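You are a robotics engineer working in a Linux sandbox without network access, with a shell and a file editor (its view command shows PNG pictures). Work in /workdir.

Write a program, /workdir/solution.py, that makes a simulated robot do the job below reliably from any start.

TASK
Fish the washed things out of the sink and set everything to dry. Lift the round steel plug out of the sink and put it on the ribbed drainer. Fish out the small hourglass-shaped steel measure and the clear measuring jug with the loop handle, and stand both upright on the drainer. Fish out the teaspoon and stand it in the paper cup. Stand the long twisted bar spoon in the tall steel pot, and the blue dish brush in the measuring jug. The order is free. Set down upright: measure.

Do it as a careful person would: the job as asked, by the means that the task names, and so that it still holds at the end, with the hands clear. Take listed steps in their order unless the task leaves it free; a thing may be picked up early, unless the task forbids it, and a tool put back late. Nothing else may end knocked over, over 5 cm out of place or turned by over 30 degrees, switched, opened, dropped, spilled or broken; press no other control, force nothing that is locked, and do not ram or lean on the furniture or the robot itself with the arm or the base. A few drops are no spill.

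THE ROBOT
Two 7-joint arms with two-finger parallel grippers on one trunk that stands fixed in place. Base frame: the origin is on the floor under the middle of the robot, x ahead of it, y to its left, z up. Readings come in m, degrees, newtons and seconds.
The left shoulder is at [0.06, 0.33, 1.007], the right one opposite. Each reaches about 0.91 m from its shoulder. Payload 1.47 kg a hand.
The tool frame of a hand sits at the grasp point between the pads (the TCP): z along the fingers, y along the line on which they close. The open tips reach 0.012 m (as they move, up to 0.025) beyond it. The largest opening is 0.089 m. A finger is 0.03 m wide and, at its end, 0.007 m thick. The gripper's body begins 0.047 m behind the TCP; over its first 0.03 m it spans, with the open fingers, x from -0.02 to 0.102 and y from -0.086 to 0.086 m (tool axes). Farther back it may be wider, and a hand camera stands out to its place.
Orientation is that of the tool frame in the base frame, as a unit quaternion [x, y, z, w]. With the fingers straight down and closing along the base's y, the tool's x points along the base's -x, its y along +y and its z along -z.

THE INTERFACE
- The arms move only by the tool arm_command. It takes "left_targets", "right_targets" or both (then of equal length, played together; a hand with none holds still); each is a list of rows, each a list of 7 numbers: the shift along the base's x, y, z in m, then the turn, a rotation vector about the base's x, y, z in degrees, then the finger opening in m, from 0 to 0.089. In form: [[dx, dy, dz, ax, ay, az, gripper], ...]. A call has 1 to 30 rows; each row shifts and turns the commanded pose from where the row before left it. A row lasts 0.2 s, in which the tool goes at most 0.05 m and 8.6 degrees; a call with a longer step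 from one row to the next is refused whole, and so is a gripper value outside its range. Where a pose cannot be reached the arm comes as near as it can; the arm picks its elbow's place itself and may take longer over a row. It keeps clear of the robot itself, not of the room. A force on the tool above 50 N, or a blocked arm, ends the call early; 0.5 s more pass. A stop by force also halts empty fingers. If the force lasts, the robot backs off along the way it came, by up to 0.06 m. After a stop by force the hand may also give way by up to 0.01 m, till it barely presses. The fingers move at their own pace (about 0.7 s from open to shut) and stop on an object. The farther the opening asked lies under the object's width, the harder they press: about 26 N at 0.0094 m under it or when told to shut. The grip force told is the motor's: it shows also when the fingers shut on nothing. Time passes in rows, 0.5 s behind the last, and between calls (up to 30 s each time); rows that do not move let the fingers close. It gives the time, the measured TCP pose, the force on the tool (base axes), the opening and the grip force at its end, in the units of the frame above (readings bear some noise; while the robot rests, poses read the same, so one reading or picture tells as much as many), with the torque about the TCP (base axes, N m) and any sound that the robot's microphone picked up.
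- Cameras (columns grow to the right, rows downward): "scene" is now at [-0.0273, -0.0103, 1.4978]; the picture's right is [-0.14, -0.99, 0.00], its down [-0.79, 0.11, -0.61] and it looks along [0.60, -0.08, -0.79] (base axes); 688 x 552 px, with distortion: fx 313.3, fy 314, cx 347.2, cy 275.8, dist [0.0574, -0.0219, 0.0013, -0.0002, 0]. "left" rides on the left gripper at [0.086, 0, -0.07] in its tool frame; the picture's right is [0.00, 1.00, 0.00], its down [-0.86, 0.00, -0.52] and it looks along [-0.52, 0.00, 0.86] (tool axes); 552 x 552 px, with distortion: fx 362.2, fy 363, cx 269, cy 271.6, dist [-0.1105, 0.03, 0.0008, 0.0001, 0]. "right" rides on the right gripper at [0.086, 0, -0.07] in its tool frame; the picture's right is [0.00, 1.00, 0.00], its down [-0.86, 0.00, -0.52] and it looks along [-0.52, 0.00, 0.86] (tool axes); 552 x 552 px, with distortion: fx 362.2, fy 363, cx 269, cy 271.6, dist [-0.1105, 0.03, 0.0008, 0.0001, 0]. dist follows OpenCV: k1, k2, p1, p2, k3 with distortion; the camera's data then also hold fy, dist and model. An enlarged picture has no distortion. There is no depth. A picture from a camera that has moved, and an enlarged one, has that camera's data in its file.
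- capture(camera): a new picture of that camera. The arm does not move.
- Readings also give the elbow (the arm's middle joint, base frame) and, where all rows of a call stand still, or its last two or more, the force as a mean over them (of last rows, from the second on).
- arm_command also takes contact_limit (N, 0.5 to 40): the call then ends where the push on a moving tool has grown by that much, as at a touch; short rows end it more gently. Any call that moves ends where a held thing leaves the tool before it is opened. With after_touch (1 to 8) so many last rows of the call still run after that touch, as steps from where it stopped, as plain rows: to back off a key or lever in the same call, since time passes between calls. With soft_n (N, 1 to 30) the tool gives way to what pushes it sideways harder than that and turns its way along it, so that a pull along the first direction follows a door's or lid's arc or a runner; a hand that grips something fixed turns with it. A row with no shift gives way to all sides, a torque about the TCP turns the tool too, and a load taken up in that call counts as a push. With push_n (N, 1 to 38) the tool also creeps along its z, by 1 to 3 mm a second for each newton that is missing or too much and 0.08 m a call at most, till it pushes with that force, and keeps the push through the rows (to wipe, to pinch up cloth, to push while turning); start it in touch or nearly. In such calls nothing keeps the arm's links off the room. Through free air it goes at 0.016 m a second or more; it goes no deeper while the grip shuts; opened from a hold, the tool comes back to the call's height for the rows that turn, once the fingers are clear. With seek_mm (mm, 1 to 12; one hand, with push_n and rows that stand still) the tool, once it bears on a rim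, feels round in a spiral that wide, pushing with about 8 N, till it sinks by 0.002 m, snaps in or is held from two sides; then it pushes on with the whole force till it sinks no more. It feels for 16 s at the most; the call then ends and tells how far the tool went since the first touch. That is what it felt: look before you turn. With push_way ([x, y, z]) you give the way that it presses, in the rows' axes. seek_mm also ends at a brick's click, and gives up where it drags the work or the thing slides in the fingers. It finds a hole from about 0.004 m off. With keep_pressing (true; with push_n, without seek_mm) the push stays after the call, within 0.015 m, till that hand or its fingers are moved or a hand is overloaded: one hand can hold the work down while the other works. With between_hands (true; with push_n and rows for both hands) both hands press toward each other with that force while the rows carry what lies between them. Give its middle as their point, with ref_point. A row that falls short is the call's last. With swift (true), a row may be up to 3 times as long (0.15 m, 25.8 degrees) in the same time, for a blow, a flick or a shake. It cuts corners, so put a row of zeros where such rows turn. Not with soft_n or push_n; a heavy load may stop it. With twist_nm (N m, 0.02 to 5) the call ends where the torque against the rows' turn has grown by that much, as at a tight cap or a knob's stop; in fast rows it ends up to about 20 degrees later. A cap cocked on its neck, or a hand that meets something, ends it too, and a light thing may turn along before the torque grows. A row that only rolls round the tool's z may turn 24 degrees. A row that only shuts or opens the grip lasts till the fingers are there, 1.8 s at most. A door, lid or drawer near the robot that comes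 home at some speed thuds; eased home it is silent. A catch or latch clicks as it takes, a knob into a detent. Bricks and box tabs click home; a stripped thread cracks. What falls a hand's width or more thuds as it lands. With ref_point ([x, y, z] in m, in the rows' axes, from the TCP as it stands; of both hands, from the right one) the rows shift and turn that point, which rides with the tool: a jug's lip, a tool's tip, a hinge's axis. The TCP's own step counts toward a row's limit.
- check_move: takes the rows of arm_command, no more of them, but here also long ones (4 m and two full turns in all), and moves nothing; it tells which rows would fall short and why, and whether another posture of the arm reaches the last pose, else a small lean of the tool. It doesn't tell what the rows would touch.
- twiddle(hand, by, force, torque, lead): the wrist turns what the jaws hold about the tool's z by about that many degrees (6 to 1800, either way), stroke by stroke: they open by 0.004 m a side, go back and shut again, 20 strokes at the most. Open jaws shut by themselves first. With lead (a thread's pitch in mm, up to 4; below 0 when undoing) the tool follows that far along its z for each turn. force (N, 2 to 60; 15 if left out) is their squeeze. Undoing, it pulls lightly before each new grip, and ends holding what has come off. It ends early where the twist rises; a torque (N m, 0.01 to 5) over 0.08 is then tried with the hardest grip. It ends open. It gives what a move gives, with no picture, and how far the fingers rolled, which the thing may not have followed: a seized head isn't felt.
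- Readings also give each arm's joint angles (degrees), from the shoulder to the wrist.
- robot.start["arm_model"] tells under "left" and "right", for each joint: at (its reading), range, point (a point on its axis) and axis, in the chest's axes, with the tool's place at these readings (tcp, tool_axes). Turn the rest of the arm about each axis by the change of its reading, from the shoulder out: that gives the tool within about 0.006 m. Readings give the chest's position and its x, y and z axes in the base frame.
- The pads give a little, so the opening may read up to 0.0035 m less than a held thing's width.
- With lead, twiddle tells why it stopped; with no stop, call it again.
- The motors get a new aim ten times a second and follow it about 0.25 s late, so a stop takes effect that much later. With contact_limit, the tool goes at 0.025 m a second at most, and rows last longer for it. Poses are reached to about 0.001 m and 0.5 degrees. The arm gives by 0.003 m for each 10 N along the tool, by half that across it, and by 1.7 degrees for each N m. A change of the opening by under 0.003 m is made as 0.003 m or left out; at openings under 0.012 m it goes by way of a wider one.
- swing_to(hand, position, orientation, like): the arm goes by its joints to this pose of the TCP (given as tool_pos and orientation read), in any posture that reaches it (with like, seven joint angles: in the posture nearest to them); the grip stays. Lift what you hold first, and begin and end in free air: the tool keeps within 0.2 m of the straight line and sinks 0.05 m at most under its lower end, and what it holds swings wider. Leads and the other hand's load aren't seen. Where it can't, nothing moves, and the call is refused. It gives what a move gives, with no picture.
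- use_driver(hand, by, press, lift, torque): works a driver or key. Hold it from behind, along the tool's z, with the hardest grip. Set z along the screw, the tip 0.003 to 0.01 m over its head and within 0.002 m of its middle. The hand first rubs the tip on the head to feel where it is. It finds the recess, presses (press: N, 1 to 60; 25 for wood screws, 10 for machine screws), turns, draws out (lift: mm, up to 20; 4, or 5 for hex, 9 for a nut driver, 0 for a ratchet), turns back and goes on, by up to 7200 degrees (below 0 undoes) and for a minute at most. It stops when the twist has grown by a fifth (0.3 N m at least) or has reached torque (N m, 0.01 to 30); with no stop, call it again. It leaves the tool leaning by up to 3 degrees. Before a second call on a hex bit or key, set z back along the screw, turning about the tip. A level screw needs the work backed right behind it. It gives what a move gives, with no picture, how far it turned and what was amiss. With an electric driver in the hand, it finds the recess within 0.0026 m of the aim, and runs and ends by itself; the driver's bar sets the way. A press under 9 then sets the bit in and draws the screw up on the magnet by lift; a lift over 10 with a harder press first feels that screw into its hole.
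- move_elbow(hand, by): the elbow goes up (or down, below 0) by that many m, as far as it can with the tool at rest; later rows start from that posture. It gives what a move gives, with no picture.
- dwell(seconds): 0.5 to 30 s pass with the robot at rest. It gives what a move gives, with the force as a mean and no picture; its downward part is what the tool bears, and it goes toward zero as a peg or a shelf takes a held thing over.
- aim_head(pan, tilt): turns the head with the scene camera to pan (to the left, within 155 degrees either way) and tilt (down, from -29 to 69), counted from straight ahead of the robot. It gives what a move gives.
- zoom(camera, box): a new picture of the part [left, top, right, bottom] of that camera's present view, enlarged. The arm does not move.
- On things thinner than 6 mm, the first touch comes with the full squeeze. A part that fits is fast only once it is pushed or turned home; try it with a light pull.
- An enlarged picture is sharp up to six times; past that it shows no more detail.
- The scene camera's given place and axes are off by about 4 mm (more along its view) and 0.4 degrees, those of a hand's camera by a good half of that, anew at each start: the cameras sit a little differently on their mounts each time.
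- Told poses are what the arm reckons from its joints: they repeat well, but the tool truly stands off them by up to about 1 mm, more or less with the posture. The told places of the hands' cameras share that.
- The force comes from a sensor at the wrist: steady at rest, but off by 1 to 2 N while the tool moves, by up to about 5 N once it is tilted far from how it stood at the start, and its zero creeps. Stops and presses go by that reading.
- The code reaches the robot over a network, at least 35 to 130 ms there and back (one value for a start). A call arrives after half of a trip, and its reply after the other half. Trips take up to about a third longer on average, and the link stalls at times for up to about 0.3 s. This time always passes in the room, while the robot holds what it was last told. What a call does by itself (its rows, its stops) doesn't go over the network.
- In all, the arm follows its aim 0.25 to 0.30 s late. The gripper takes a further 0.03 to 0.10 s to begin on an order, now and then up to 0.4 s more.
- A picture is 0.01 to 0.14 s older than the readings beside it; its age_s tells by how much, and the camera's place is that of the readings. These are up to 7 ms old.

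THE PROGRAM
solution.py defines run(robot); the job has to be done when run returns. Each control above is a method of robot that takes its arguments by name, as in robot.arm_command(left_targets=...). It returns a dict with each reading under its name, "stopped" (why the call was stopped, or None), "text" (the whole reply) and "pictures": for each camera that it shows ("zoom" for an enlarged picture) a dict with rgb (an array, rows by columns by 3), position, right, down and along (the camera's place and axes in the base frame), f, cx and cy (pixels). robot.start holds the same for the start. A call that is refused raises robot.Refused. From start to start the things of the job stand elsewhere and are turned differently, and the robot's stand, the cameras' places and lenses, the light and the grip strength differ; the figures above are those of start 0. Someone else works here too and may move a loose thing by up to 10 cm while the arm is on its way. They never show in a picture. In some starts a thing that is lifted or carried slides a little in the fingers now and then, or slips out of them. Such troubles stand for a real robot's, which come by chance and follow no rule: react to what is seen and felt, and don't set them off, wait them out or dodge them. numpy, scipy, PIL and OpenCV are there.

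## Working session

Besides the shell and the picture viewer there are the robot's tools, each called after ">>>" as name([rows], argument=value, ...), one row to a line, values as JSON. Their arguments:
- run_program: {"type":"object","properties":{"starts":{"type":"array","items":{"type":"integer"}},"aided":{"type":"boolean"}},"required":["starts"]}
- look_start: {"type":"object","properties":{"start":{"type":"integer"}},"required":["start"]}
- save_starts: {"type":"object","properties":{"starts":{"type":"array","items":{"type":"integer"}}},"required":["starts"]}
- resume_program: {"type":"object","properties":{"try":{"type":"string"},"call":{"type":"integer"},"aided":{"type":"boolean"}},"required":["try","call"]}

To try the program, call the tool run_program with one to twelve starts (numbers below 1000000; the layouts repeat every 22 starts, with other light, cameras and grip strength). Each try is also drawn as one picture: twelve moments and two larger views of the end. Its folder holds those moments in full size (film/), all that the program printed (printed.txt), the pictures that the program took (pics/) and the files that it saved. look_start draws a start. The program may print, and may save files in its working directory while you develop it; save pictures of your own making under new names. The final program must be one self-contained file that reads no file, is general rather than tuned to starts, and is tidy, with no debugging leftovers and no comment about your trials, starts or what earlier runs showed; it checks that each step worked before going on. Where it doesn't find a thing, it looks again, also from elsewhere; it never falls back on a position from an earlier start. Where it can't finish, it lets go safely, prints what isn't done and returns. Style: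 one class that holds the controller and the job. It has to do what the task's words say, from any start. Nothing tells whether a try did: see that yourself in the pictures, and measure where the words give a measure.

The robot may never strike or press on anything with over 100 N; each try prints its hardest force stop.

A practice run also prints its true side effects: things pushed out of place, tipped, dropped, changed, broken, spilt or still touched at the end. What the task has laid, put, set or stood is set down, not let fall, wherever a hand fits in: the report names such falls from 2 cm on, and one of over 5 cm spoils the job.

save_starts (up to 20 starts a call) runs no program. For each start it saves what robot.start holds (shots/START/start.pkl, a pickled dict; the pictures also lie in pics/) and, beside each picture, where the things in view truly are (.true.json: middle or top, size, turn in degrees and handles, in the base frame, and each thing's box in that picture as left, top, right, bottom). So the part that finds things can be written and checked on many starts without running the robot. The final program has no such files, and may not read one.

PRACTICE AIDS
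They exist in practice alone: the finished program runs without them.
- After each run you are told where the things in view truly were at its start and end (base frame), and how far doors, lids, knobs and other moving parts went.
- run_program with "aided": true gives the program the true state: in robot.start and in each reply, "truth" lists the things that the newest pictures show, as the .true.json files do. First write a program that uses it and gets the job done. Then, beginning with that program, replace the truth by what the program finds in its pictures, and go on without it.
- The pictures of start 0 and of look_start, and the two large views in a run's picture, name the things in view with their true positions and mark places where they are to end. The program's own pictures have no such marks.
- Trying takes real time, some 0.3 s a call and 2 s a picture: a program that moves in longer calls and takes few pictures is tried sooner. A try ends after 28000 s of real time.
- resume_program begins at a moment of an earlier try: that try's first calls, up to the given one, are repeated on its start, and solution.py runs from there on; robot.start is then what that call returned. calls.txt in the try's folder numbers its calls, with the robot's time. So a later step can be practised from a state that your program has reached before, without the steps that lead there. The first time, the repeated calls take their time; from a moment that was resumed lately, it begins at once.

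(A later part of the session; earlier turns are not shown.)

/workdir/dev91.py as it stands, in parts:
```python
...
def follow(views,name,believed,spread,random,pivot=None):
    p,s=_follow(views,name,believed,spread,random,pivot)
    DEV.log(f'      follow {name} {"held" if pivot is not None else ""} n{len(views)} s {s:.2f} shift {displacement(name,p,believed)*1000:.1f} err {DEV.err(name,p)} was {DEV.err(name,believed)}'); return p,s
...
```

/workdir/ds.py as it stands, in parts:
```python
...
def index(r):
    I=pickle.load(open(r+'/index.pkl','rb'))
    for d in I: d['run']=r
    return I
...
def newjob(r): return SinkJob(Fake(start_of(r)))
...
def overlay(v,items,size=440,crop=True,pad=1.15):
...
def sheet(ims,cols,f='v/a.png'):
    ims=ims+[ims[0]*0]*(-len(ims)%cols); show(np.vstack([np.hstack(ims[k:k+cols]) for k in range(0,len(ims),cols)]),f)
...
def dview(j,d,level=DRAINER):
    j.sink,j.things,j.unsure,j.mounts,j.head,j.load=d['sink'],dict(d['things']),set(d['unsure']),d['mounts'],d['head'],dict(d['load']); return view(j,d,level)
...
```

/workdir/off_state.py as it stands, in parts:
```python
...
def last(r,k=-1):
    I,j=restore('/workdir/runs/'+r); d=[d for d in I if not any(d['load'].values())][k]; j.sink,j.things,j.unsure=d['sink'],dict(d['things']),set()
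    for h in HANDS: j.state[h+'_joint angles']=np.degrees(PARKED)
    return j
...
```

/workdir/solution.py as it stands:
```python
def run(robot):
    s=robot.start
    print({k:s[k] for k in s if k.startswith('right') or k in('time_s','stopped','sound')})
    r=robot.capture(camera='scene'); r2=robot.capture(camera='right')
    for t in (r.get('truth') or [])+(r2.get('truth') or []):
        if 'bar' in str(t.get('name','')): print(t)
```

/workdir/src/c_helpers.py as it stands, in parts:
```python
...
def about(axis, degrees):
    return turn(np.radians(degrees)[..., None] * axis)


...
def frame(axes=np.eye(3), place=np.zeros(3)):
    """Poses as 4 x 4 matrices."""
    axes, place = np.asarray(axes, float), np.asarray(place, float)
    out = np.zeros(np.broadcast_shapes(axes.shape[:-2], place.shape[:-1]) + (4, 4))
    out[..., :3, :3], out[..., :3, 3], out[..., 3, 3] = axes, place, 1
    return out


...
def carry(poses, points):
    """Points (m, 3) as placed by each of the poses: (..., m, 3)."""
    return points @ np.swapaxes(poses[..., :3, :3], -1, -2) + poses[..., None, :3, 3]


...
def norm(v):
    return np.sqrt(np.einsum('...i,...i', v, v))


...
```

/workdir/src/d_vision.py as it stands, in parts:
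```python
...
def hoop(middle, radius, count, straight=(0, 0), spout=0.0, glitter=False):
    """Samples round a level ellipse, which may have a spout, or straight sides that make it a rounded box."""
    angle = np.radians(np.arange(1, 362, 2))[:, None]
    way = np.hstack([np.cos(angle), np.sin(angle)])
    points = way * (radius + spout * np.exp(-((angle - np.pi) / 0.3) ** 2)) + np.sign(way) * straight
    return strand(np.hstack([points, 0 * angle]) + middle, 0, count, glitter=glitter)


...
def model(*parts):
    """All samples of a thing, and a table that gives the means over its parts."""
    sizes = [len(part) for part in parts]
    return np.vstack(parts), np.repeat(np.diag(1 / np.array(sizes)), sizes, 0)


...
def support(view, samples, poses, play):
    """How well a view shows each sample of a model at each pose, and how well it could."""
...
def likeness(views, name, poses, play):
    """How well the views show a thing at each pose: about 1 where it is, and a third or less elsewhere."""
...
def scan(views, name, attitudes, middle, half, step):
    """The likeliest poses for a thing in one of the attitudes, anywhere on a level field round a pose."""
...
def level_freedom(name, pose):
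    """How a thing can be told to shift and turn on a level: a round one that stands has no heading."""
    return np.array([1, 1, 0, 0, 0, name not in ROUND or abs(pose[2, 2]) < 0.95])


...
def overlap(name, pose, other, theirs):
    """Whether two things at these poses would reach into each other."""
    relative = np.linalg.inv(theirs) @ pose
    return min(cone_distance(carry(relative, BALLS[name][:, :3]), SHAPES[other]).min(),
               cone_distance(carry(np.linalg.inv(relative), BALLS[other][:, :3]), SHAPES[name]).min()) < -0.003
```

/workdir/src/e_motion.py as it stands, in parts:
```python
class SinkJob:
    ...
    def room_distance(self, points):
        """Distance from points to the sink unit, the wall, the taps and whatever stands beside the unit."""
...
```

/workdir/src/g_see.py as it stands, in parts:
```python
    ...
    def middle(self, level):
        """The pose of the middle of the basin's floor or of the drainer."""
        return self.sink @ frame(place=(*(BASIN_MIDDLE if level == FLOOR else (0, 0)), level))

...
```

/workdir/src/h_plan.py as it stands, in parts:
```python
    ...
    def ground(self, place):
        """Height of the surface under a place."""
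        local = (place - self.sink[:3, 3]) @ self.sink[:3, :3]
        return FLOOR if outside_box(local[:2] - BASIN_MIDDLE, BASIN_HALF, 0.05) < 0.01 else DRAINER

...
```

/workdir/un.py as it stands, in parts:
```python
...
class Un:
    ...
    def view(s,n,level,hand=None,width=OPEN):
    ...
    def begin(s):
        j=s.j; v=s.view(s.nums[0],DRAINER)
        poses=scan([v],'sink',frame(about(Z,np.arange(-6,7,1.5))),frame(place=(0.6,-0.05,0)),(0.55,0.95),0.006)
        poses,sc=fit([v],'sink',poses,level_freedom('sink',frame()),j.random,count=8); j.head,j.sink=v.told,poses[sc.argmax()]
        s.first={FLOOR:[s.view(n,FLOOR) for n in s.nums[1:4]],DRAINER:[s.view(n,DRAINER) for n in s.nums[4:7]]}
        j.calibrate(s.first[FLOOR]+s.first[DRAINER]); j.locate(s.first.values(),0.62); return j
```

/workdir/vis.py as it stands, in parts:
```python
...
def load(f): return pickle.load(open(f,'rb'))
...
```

>>> resume_program(try="023_start95", call=100, aided=true)

```text
start 95: the program ran to its end; ended at 164 s after 2 calls; force stops 0; side effects: bar spoon is still touched; bar spoon was dropped, not set down; picture: runs/027_start95/film.png
truly, at the start (base frame, m): plug middle [0.528, -0.191, 0.63], turned -124.0 degrees; steel sink drainer top [0.531, 0.32, 0.895], turned -90.0 degrees; spirit measure middle [0.381, 0.023, 0.661], turned 73.0 degrees; bar spoon middle [0.31, 0.25, 0.899], turned 90.0 degrees; teaspoon middle [0.331, -0.222, 0.624], turned -128.0 degrees; paper cup top [0.572, 0.196, 0.9], turned -27.0 degrees; measuring jug middle [0.627, -0.349, 0.689], turned -159.0 degrees; dish brush middle [0.599, 0.452, 0.915], turned 100.0 degrees; jug top [0.641, -0.344, 0.621], turned -159.0 degrees; steel pot middle [0.41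, 0.197, 0.96], turned 149.0 degrees; paper cup middle [0.572, 0.196, 0.951], turned -27.0 degrees
truly, at the end (base frame, m): plug middle [0.456, 0.445, 0.908], turned 1.0 degrees; steel sink drainer top [0.531, 0.32, 0.895], turned -90.0 degrees; spirit measure middle [0.381, 0.023, 0.661], turned 73.0 degrees; bar spoon middle [0.152, 0.228, 0.835], turned 22.0 degrees; teaspoon middle [0.585, -0.016, 0.624], turned -140.0 degrees; paper cup top [0.572, 0.196, 0.9], turned -27.0 degrees; measuring jug middle [0.627, -0.349, 0.689], turned -159.0 degrees; dish brush middle [0.599, 0.452, 0.915], turned 100.0 degrees; jug top [0.641, -0.344, 0.621], turned -159.0 degrees; steel pot middle [0.41, 0.197, 0.96], turned 149.0 degrees; paper cup middle [0.572, 0.196, 0.951], turned -27.0 degrees
{'stopped': 'stopped (right hand): the held thing left the tool; the commanded pose is now the measured one', 'time_s': 164.1, 'right_tool_pos': [0.3143, 0.2299, 1.2275], 'right_orientation': [0.891, 0.192, 0.061, -0.406], 'right_ft_force': [-0.2, -1.7, 2.0], 'right_moment': [0.03, -0.01, -0.01], 'right_grip_width': 0.0, 'right_grasp_force': 22.7, 'right_joint angles': [54.3, 0.0, 3.8, 93.8, 35.0, 49.3, 19.5], 'right_elbow': [0.0879, -0.2851, 1.3]}
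{'name': 'bar spoon', 'centre': [0.152, 0.225, 0.835], 'size': [0.29, 0.024, 0.007], 'yaw': 21.0, 'tilt': 40, 'foot_top_z': [0.739, 0.932], 'handles': [[0.122, 0.213, 0.807]]}
{'name': 'bar spoon', 'centre': [0.152, 0.228, 0.835], 'size': [0.29, 0.024, 0.007], 'yaw': 22.0, 'tilt': 40, 'foot_top_z': [0.738, 0.932], 'handles': [[0.122, 0.215, 0.807]]}
```

```bash
cd /workdir && cat dev_common.py; cat > bench.py <<'EOF'
exec(open('/workdir/ds.py').read())
def level_of(d):
    p=d['pic']; o=np.array(p['position']); 
    if d['cam']=='scene':
        a=np.array(p['along'])+np.array(p['right'])*(344-p['cx'])/p['f']+np.array(p['down'])*(276-p['cy'])/p['f']
    else: a=np.array(p['along'])
    hit=o+a*(0.8-o[2])/a[2]-d['sink'][:3,3]
    return FLOOR if hit[1]<-0.27 else DRAINER
def episodes(run):
    I=index(run); out=[]; cur=[]
    for d in I+[dict(tag='end')]:
        if d['tag']=='search' and d['sink'] is not None: cur.append(d)
        elif cur: out.append(cur); cur=[]
    res=[]
    for e in out:
        rounds=[]; 
        for d in e:
            L=level_of(d)
            if d['cam']=='scene' and L==FLOOR: rounds.append({FLOOR:[],DRAINER:[]})
            if rounds and (d['cam']=='scene' and not rounds[-1][L] or d['cam']!='scene' and 0<len(rounds[-1][L])<3 and not(L==DRAINER and rounds[-1].get('closed'))): rounds[-1][L].append(d)
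        res.append([r for r in rounds if len(r[FLOOR])>1 and len(r[DRAINER])>1])
    return I,[r for r in res if r]
RUNS=sorted(os.path.dirname(f) for f in glob.glob('/workdir/runs/*/index.pkl') if os.path.basename(os.path.dirname(f))[:3] in ('015','016','017','019','020','021') or os.path.basename(os.path.dirname(f))[:3]>'027')
if __name__=='__main__':
    n=0
    for r in RUNS:
        I,E=episodes(r); n+=len(E)-1; print(os.path.basename(r),[(len(e),sorted(e[0][FLOOR][0]['unsure']) if k else '') for k,e in enumerate(E)])
    print(n)
EOF
python bench.py
```

```text
import pickle, time
NAMES={'plug':'plug','spirit measure':'measure','measuring jug':'jug','paper cup':'cup','steel pot':'pot','teaspoon':'teaspoon','bar spoon':'bar spoon','dish brush':'brush'}
def truth_poses(truth,out):
    for t in truth or []:
        if t['name']=='steel sink drainer': out['sink']=frame(np.eye(3),[t['top'][0],t['top'][1],0])
        if t['name']=='paper cup' and 'top' in t and 'cup' not in out: out['cup']=frame(np.eye(3),[*t['top'][:2],DRAINER])
        if t['name']=='spoon pot' and 'pot' not in out: out['pot']=frame(np.eye(3),[*t['top'][:2],DRAINER])
        if t['name'] in NAMES and 'centre' in t:
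            n=NAMES[t['name']]; R=about(Z,np.array(t['yaw'])); p=np.array([*t['centre'][:2],t['foot_top_z'][0]])
            if n=='jug': p=p-0.015*R[:,0]
            if n=='brush' and abs(p[2]-DRAINER)<0.005: p[2]=DRAINER
            out[n]=frame(R,p); out['raw '+n]=t
    return out
def resumed(robot,s):
    st=pickle.load(open(f'/workdir/shots/{s}/start.pkl','rb'))
    robot.start={**st,**robot.start}
    np.set_printoptions(precision=4,suppress=True,linewidth=160)
    j=SinkJob(robot)
    for h in HANDS: j.opening[h]=min(OPEN,round(j.width(h),3))
    return j
015_start19 [(1, '')]
015_start20 [(1, ''), (2, ['teaspoon']), (2, ['brush']), (2, ['brush'])]
015_start21 [(1, ''), (2, ['teaspoon']), (2, ['bar spoon']), (3, ['bar spoon', 'teaspoon'])]
017_start23 [(1, '')]
017_start25 [(1, ''), (3, ['measure', 'plug']), (3, ['plug', 'teaspoon']), (1, ['brush', 'teaspoon']), (6, ['brush', 'jug'])]
017_start27 [(1, '')]
017_start29 [(1, '')]
017_start39 [(1, '')]
017_start40 [(1, '')]
019_start53 [(1, ''), (1, ['jug']), (1, ['plug']), (1, ['plug']), (1, ['plug']), (1, ['teaspoon']), (1, ['teaspoon']), (3, ['brush']), (3, ['brush']), (3, ['brush'])]
019_start54 [(1, ''), (1, ['brush'])]
019_start55 [(1, ''), (1, ['measure']), (1, ['teaspoon']), (1, ['bar spoon'])]
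019_start56 [(1, ''), (1, ['measure']), (1, ['jug']), (1, ['jug']), (1, ['brush'])]
019_start57 [(1, ''), (1, ['jug']), (1, ['plug']), (1, ['plug']), (3, ['bar spoon']), (5, ['jug'])]
019_start58 [(1, ''), (1, ['jug']), (1, ['measure']), (3, ['jug', 'teaspoon'])]
020_start59 [(1, '')]
020_start60 [(1, ''), (1, ['bar spoon']), (1, ['bar spoon']), (1, ['bar spoon']), (1, ['teaspoon'])]
020_start61 [(1, ''), (1, ['teaspoon']), (1, ['teaspoon']), (1, ['brush', 'jug'])]
020_start62 [(1, ''), (1, ['teaspoon']), (1, ['teaspoon']), (1, ['teaspoon'])]
020_start63 [(1, ''), (1, ['teaspoon']), (1, ['teaspoon']), (1, ['teaspoon'])]
020_start64 [(1, ''), (3, ['jug']), (1, ['brush']), (1, ['teaspoon'])]
020_start65 [(1, ''), (1, ['bar spoon'])]
020_start66 [(1, ''), (1, ['bar spoon']), (1, ['bar spoon']), (1, ['bar spoon']), (1, ['bar spoon']), (1, ['bar spoon']), (1, ['bar spoon']), (1, ['bar spoon'])]
020_start67 [(1, ''), (1, ['teaspoon']), (1, ['teaspoon'])]
020_start68 [(1, '')]
020_start69 [(1, ''), (1, ['plug']), (1, ['bar spoon']), (1, ['teaspoon']), (1, ['teaspoon']), (1, ['plug', 'teaspoon']), (1, ['plug', 'teaspoon']), (1, ['teaspoon']), (1, ['plug', 'teaspoon'])]
020_start70 [(1, ''), (1, ['jug'])]
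021_start71 [(1, '')]
021_start72 [(1, '')]
021_start73 [(1, ''), (1, ['bar spoon'])]
021_start74 [(1, ''), (1, ['teaspoon'])]
021_start75 [(1, ''), (1, ['plug'])]
021_start76 [(1, '')]
021_start77 [(1, ''), (1, ['teaspoon'])]
021_start78 [(1, ''), (1, ['jug'])]
021_start79 [(1, ''), (1, ['brush']), (1, ['teaspoon'])]
021_start80 [(1, ''), (1, ['plug']), (1, ['brush']), (1, ['teaspoon'])]
021_start82 [(1, ''), (1, ['teaspoon']), (1, ['teaspoon']), (1, ['teaspoon']), (1, ['teaspoon'])]
021_start88 [(1, ''), (1, ['teaspoon'])]
85
```

```bash
cd /workdir && cat > bench_tea.py <<'EOF'
exec(open('/workdir/bench.py').read().split("if __name__")[0])
CEN={'jug':[0.015,0,0.0725],'measure':[0,0,0.044],'plug':[0,0,0.0135],'teaspoon':[0,0,0.007],'bar spoon':[0,0,0.0035],'brush':[0,0,0.0195],'cup':[0,0,0.056],'pot':[0,0,0.065]}
def cases(part,parts):
    for r in RUNS[part::parts]:
        I,E=episodes(r)
        if len(E)<2: continue
        j=newjob(r); ref=E[1][0][FLOOR][0]
        def views(rd,things=None):
            out={}
            for L in (FLOOR,DRAINER):
                out[L]=[]
                for d in rd[L]:
                    d={**d,'sink':ref['sink'],'mounts':ref['mounts']}
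                    if things is not None: d={**d,'things':things,'unsure':set()}
                    out[L].append(dview(j,d,L))
            return out
        first=views(E[0][0]); T0=E[0][0][DRAINER][-1]['T']
        for k,e in enumerate(E[1:]):
            V=views(e[0]); last=e[0][DRAINER][-1]; seen=set(sum([d['seen'] for L in V for d in e[0][L]],[]))
            yield os.path.basename(r)+f'#{k+1}',j,first,T0,V,last['T'],seen
BOWL=hoop((0.047,0,0.0105),(0.0225,0.014),18); H=HANDLE_PARTS['teaspoon']
G=np.r_[hoop((0.047,0,0.006),(0.013,0.007),8,glitter=True),hoop((0.047,0,0.005),(0.005,0.002),2,glitter=True)]
VAR={'v0':(model(*np.split(BOWL,3),*H),0),'v0f':(model(*np.split(BOWL,3),*H),1),'v1':(model(*np.split(BOWL,3),*H,G),0),'v1f':(model(*np.split(BOWL,3),*H,G),1),'v2':(model(BOWL,*H,G),0),'v2f':(model(BOWL,*H,G),1)}
if __name__=='__main__':
    out=[]; name='teaspoon'
    for tag,j,first,T0,V,T,seen in cases(int(sys.argv[1]),2):
        t=T.get('raw teaspoon'); rec=dict(tag=tag,truth=t,seen='teaspoon' in seen,first=T0.get('raw teaspoon'),var={})
        for vn,(M,free) in VAR.items():
            MODELS[name]=M; C=[]
            for L in V:
                headings=frame(about(Z,np.arange(0,360,np.degrees(0.0045/SPAN[name]))))
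                if not free: SC=rec.setdefault('sc',{}); SC[L]=scan(V[L],name,headings,j.middle(L),(0.3,0.3),0.003)
                poses,sc=fit(V[L],name,rec['sc'][L],np.ones(6) if free else level_freedom(name,frame()),j.random)
                old=likeness(first[L],name,poses,0.0012)
                for p,s,o in zip(poses,sc,old):
                    if j.ground(p[:3,3])!=L or (j.room_distance(carry(p,BALLS[name][:,:3])+0.012*Z)<-0.003).any(): continue
                    C.append(dict(L=L,s=s,old=o,p=p,over=any(overlap(name,p,n,q) for n,q in j.things.items() if n!=name and n not in j.unsure)))
            rec['var'][vn]=C
        del rec['sc']; out.append(rec); pickle.dump(out,open(f'/tmp/tea{sys.argv[1]}.pkl','wb'))
EOF
(time python bench_tea.py 0) > /tmp/b0.txt 2>&1 & (time python bench_tea.py 1) > /tmp/b1.txt 2>&1; wait; cat /tmp/b0.txt /tmp/b1.txt
```

```text
real	4m20.090s
user	4m14.648s
sys	0m1.395s

real	5m3.579s
user	4m58.515s
sys	0m1.079s
```

```bash
cd /workdir && cat > /tmp/an.py <<'EOF'
exec(open('/workdir/ds.py').read())
R=pickle.load(open('/tmp/tea0.pkl','rb'))+pickle.load(open('/tmp/tea1.pkl','rb')); print(len(R))
def istrue(c,t): return norm(carry(c['p'],np.array([[0,0,0.007]]))[0]-t['centre'])<0.012 and c['p'][:3,0]@about(Z,np.array(t['yaw']))[:,0]>0.9
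def near(c,t): return norm(carry(c['p'],np.array([[0,0,0.007]]))[0]-t['centre'])<0.08
for vn in R[0]['var']:
  for w in (0,0.7):
    tr={FLOOR:[],DRAINER:[]}; fa={FLOOR:[],DRAINER:[]}; wrong=0
    for r in R:
        t=r['truth']; C=r['var'][vn]; lying=t['centre'][2]<0.91 and t['tilt']<40
        f0=r['first']
        def sc(c): return c['s']-w*max(c['old']-0.2,0)*(not near(c,f0))
        for L in tr: fa[L].append(max([sc(c) for c in C if c['L']==L and not c['over'] and not near(c,t)]+[0]))
        if lying and r['seen']:
            s=max([sc(c) for c in C if istrue(c,t)]+[0]); tr[FLOOR if t['centre'][2]<0.8 else DRAINER].append(s); wrong+=s<max(fa[FLOOR][-1],fa[DRAINER][-1])
    print(vn,w,'wrong',wrong,*[f"| {L} n{len(tr[L])} true {np.round(np.sort(tr[L])[:5],2)} med {np.median(tr[L]):.2f} false {np.round(np.sort(fa[L])[::-1][:3],2)} med {np.median(fa[L]):.2f}" for L in tr])
EOF
python /tmp/an.py
```

```text
85
v0 0 wrong 1 | 0.617 n62 true [0.66 0.84 0.88 0.89 0.9 ] med 1.03 false [0.6  0.57 0.56] med 0.48 | 0.895 n2 true [0.  0.7] med 0.35 false [0.61 0.6  0.59] med 0.51
v0 0.7 wrong 1 | 0.617 n62 true [0.66 0.84 0.88 0.89 0.9 ] med 1.03 false [0.57 0.54 0.49] med 0.37 | 0.895 n2 true [0.  0.7] med 0.35 false [0.57 0.56 0.56] med 0.41
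v0f 0 wrong 1 | 0.617 n62 true [0.66 0.9  0.91 0.91 0.92] med 1.05 false [0.77 0.76 0.75] med 0.56 | 0.895 n2 true [0.   0.73] med 0.37 false [0.79 0.79 0.78] med 0.60
v0f 0.7 wrong 1 | 0.617 n62 true [0.66 0.9  0.91 0.91 0.92] med 1.05 false [0.59 0.56 0.55] med 0.43 | 0.895 n2 true [0.   0.73] med 0.37 false [0.68 0.6  0.59] med 0.48
v1 0 wrong 1 | 0.617 n62 true [0.62 0.7  0.72 0.73 0.75] med 0.88 false [0.51 0.49 0.49] med 0.42 | 0.895 n2 true [0.   0.64] med 0.32 false [0.53 0.53 0.52] med 0.41
v1 0.7 wrong 1 | 0.617 n62 true [0.62 0.7  0.72 0.73 0.75] med 0.88 false [0.51 0.49 0.48] med 0.34 | 0.895 n2 true [0.   0.64] med 0.32 false [0.53 0.49 0.48] med 0.36
v1f 0 wrong 1 | 0.617 n62 true [0.62 0.74 0.76 0.77 0.78] med 0.89 false [0.64 0.63 0.63] med 0.48 | 0.895 n2 true [0.   0.65] med 0.33 false [0.61 0.6  0.6 ] med 0.50
v1f 0.7 wrong 1 | 0.617 n62 true [0.62 0.74 0.76 0.77 0.78] med 0.89 false [0.53 0.5  0.49] med 0.38 | 0.895 n2 true [0.   0.65] med 0.33 false [0.6  0.55 0.54] med 0.42
v2 0 wrong 1 | 0.617 n62 true [0.58 0.63 0.65 0.67 0.68] med 0.77 false [0.51 0.5  0.49] med 0.42 | 0.895 n2 true [0.   0.68] med 0.34 false [0.54 0.53 0.53] med 0.44
v2 0.7 wrong 1 | 0.617 n62 true [0.58 0.63 0.65 0.67 0.68] med 0.77 false [0.51 0.5  0.47] med 0.36 | 0.895 n2 true [0.   0.68] med 0.34 false [0.54 0.53 0.52] med 0.37
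v2f 0 wrong 1 | 0.617 n62 true [0.65 0.66 0.67 0.68 0.69] med 0.80 false [0.61 0.6  0.59] med 0.50 | 0.895 n2 true [0.   0.68] med 0.34 false [0.61 0.6  0.6 ] med 0.49
v2f 0.7 wrong 1 | 0.617 n62 true [0.65 0.66 0.67 0.68 0.69] med 0.80 false [0.52 0.51 0.5 ] med 0.39 | 0.895 n2 true [0.   0.68] med 0.34 false [0.61 0.58 0.53] med 0.41
```

```bash
cd /workdir && cat > /tmp/t95.py <<'EOF'
exec(open('/workdir/un.py').read())
exec(open('/workdir/bench_tea.py').read().split('BOWL=')[1].split('if __name__')[0].join(['BOWL=','']))
u=Un('runs/023_start95'); j=u.begin()
j.things['jug']=frame(about(Z,np.array(-6.)),(0.371,0.36,0.895)); j.things['plug']=frame(place=(0.456,0.445,0.895)); del j.things['bar spoon'], j.things['brush']
V=[u.view(n,DRAINER) for n in (320,323,325,339,343,345)]+[u.view(305,DRAINER,'left',0.026),u.view(306,DRAINER)]
P=frame(about(Z,np.array(104.)),(0.606,0.426,0.895))
p,s=follow(V,'teaspoon',P,0.004*np.ones(6),j.random); print(s,p[:3])
for v in V:
    q,s=follow([v],'teaspoon',p,0.001*np.ones(6),j.random); f,sn=support(v,MODELS['teaspoon'][0],p[None],0.0012)
    print(round(v.f),likeness([v],'teaspoon',p,0.0012).round(2),round(s,2),((f@MODELS['teaspoon'][1]+0.04)/(sn@MODELS['teaspoon'][1]+0.4)).round(2))
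print(follow(V[6:],'teaspoon',P,0.008*level_freedom('teaspoon',P),j.random), follow(V[6:],'teaspoon',P,0.004*np.ones(6),j.random))
for vn,(M,_) in VAR.items():
    MODELS['teaspoon']=M; print(vn,likeness(V[:3],'teaspoon',p,0.0012),likeness(u.first[DRAINER],'teaspoon',p,0.0012))
MODELS['teaspoon']=VAR['v0'][0]
sheet([overlay(v,[(MODELS['teaspoon'][0],p)],600,pad=1.2) for v in V[6:]],2)
EOF
python /tmp/t95.py; grep -h "follow teaspoon  n" runs/02[01]*/log.txt | awk '{print $6}' | sort -n | awk '{a[NR]=$1} END{for(i=0;i<=20;i++) printf "%s ",a[1+int((NR-1)*i/20)]; print NR}'
```

```text
0.6198752478933681 [[-0.263 -0.956 -0.131  0.603]
 [ 0.965 -0.258 -0.048  0.426]
 [ 0.013 -0.139  0.99   0.898]]
560 0.5 0.54 [[0.19 0.25 0.23 0.29 0.33]]
327 0.69 0.78 [[0.27 0.47 0.28 0.34 0.41]]
327 0.38 0.45 [[0.02 0.17 0.32 0.23 0.4 ]]
560 0.52 0.56 [[0.17 0.32 0.25 0.27 0.33]]
327 0.41 0.56 [[0.1  0.66 0.13 0.17 0.24]]
327 0.53 0.54 [[0.21 0.47 0.15 0.24 0.34]]
327 0.21 0.5 [[0.22 0.11 0.02 0.02 0.2 ]]
862 0.62 0.68 [[0.17 0.35 0.36 0.42 0.31]]
(array([[-0.243, -0.97 ,  0.   ,  0.606],
       [ 0.97 , -0.243,  0.   ,  0.427],
       [ 0.   ,  0.   ,  1.   ,  0.895],
       [ 0.   ,  0.   ,  0.   ,  1.   ]]), np.float64(0.48648588774378504)) (array([[-0.223, -0.969, -0.105,  0.606],
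       [ 0.975, -0.223, -0.01 ,  0.427],
       [-0.014, -0.105,  0.994,  0.896],
       [ 0.   ,  0.   ,  0.   ,  1.   ]]), np.float64(0.5736774871658233))
v0 0.6218807516929153 0.1898002294886719
v0f 0.6218807516929153 0.1898002294886719
v1 0.5186728268676299 0.17237828230468494
v1f 0.5186728268676299 0.17237828230468494
v2 0.5129548208294847 0.18087442057346156
v2f 0.5129548208294847 0.18087442057346156
0.21 0.26 0.35 0.41 0.46 0.50 0.53 0.55 0.56 0.58 0.60 0.64 0.67 0.71 0.75 0.78 0.81 0.87 0.91 0.98 1.19 155
```

View /workdir/v/a.png

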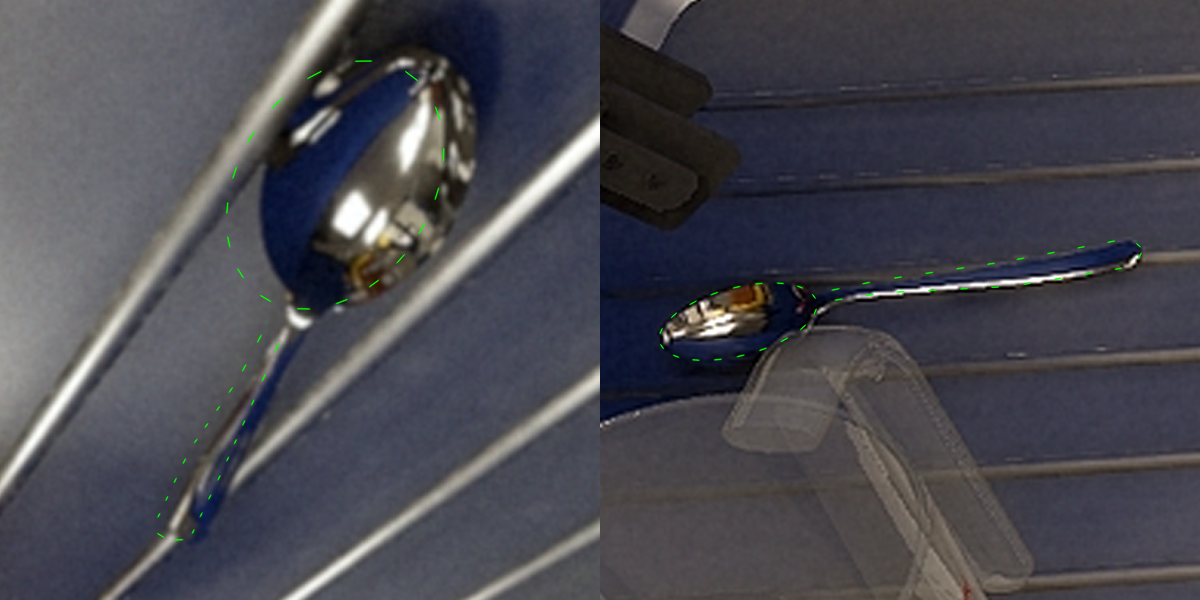

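```bash
cd /workdir; ls; wc -l src/*.py; cat build.sh
```

```text
__pycache__
bench.py
bench_tea.py
build.sh
calls.py
chaos.py
dev.py
dev91.py
dev_base.py
dev_common.py
draw.py
drop.py
ds.py
e10.py
e11.py
e7.py
e9.py
exp1.py
fallen.py
handle_fit.py
jugtest.py
lst.py
mfit.py
mont.py
off_fall.py
off_plan.py
off_state.py
old
per.py
pics
restfit.py
runs
shots
solution.py
src
stand.py
stand_cases.pkl
start0
sub.py
un.py
v
vis.py
   55 src/a_head.py
   47 src/b_shapes.py
  134 src/c_helpers.py
  286 src/d_vision.py
  312 src/e_motion.py
   49 src/f_look.py
  214 src/g_see.py
  329 src/h_plan.py
  215 src/j_job.py
 1641 total
#!/bin/sh
# build.sh dev | final
cd /workdir
if [ "$1" = final ]; then cat src/[a-j]_*.py > solution.py; else cat src/[a-j]_*.py dev_common.py ${2:-dev.py} > solution.py; fi
python -m py_compile solution.py && wc -l solution.py
```

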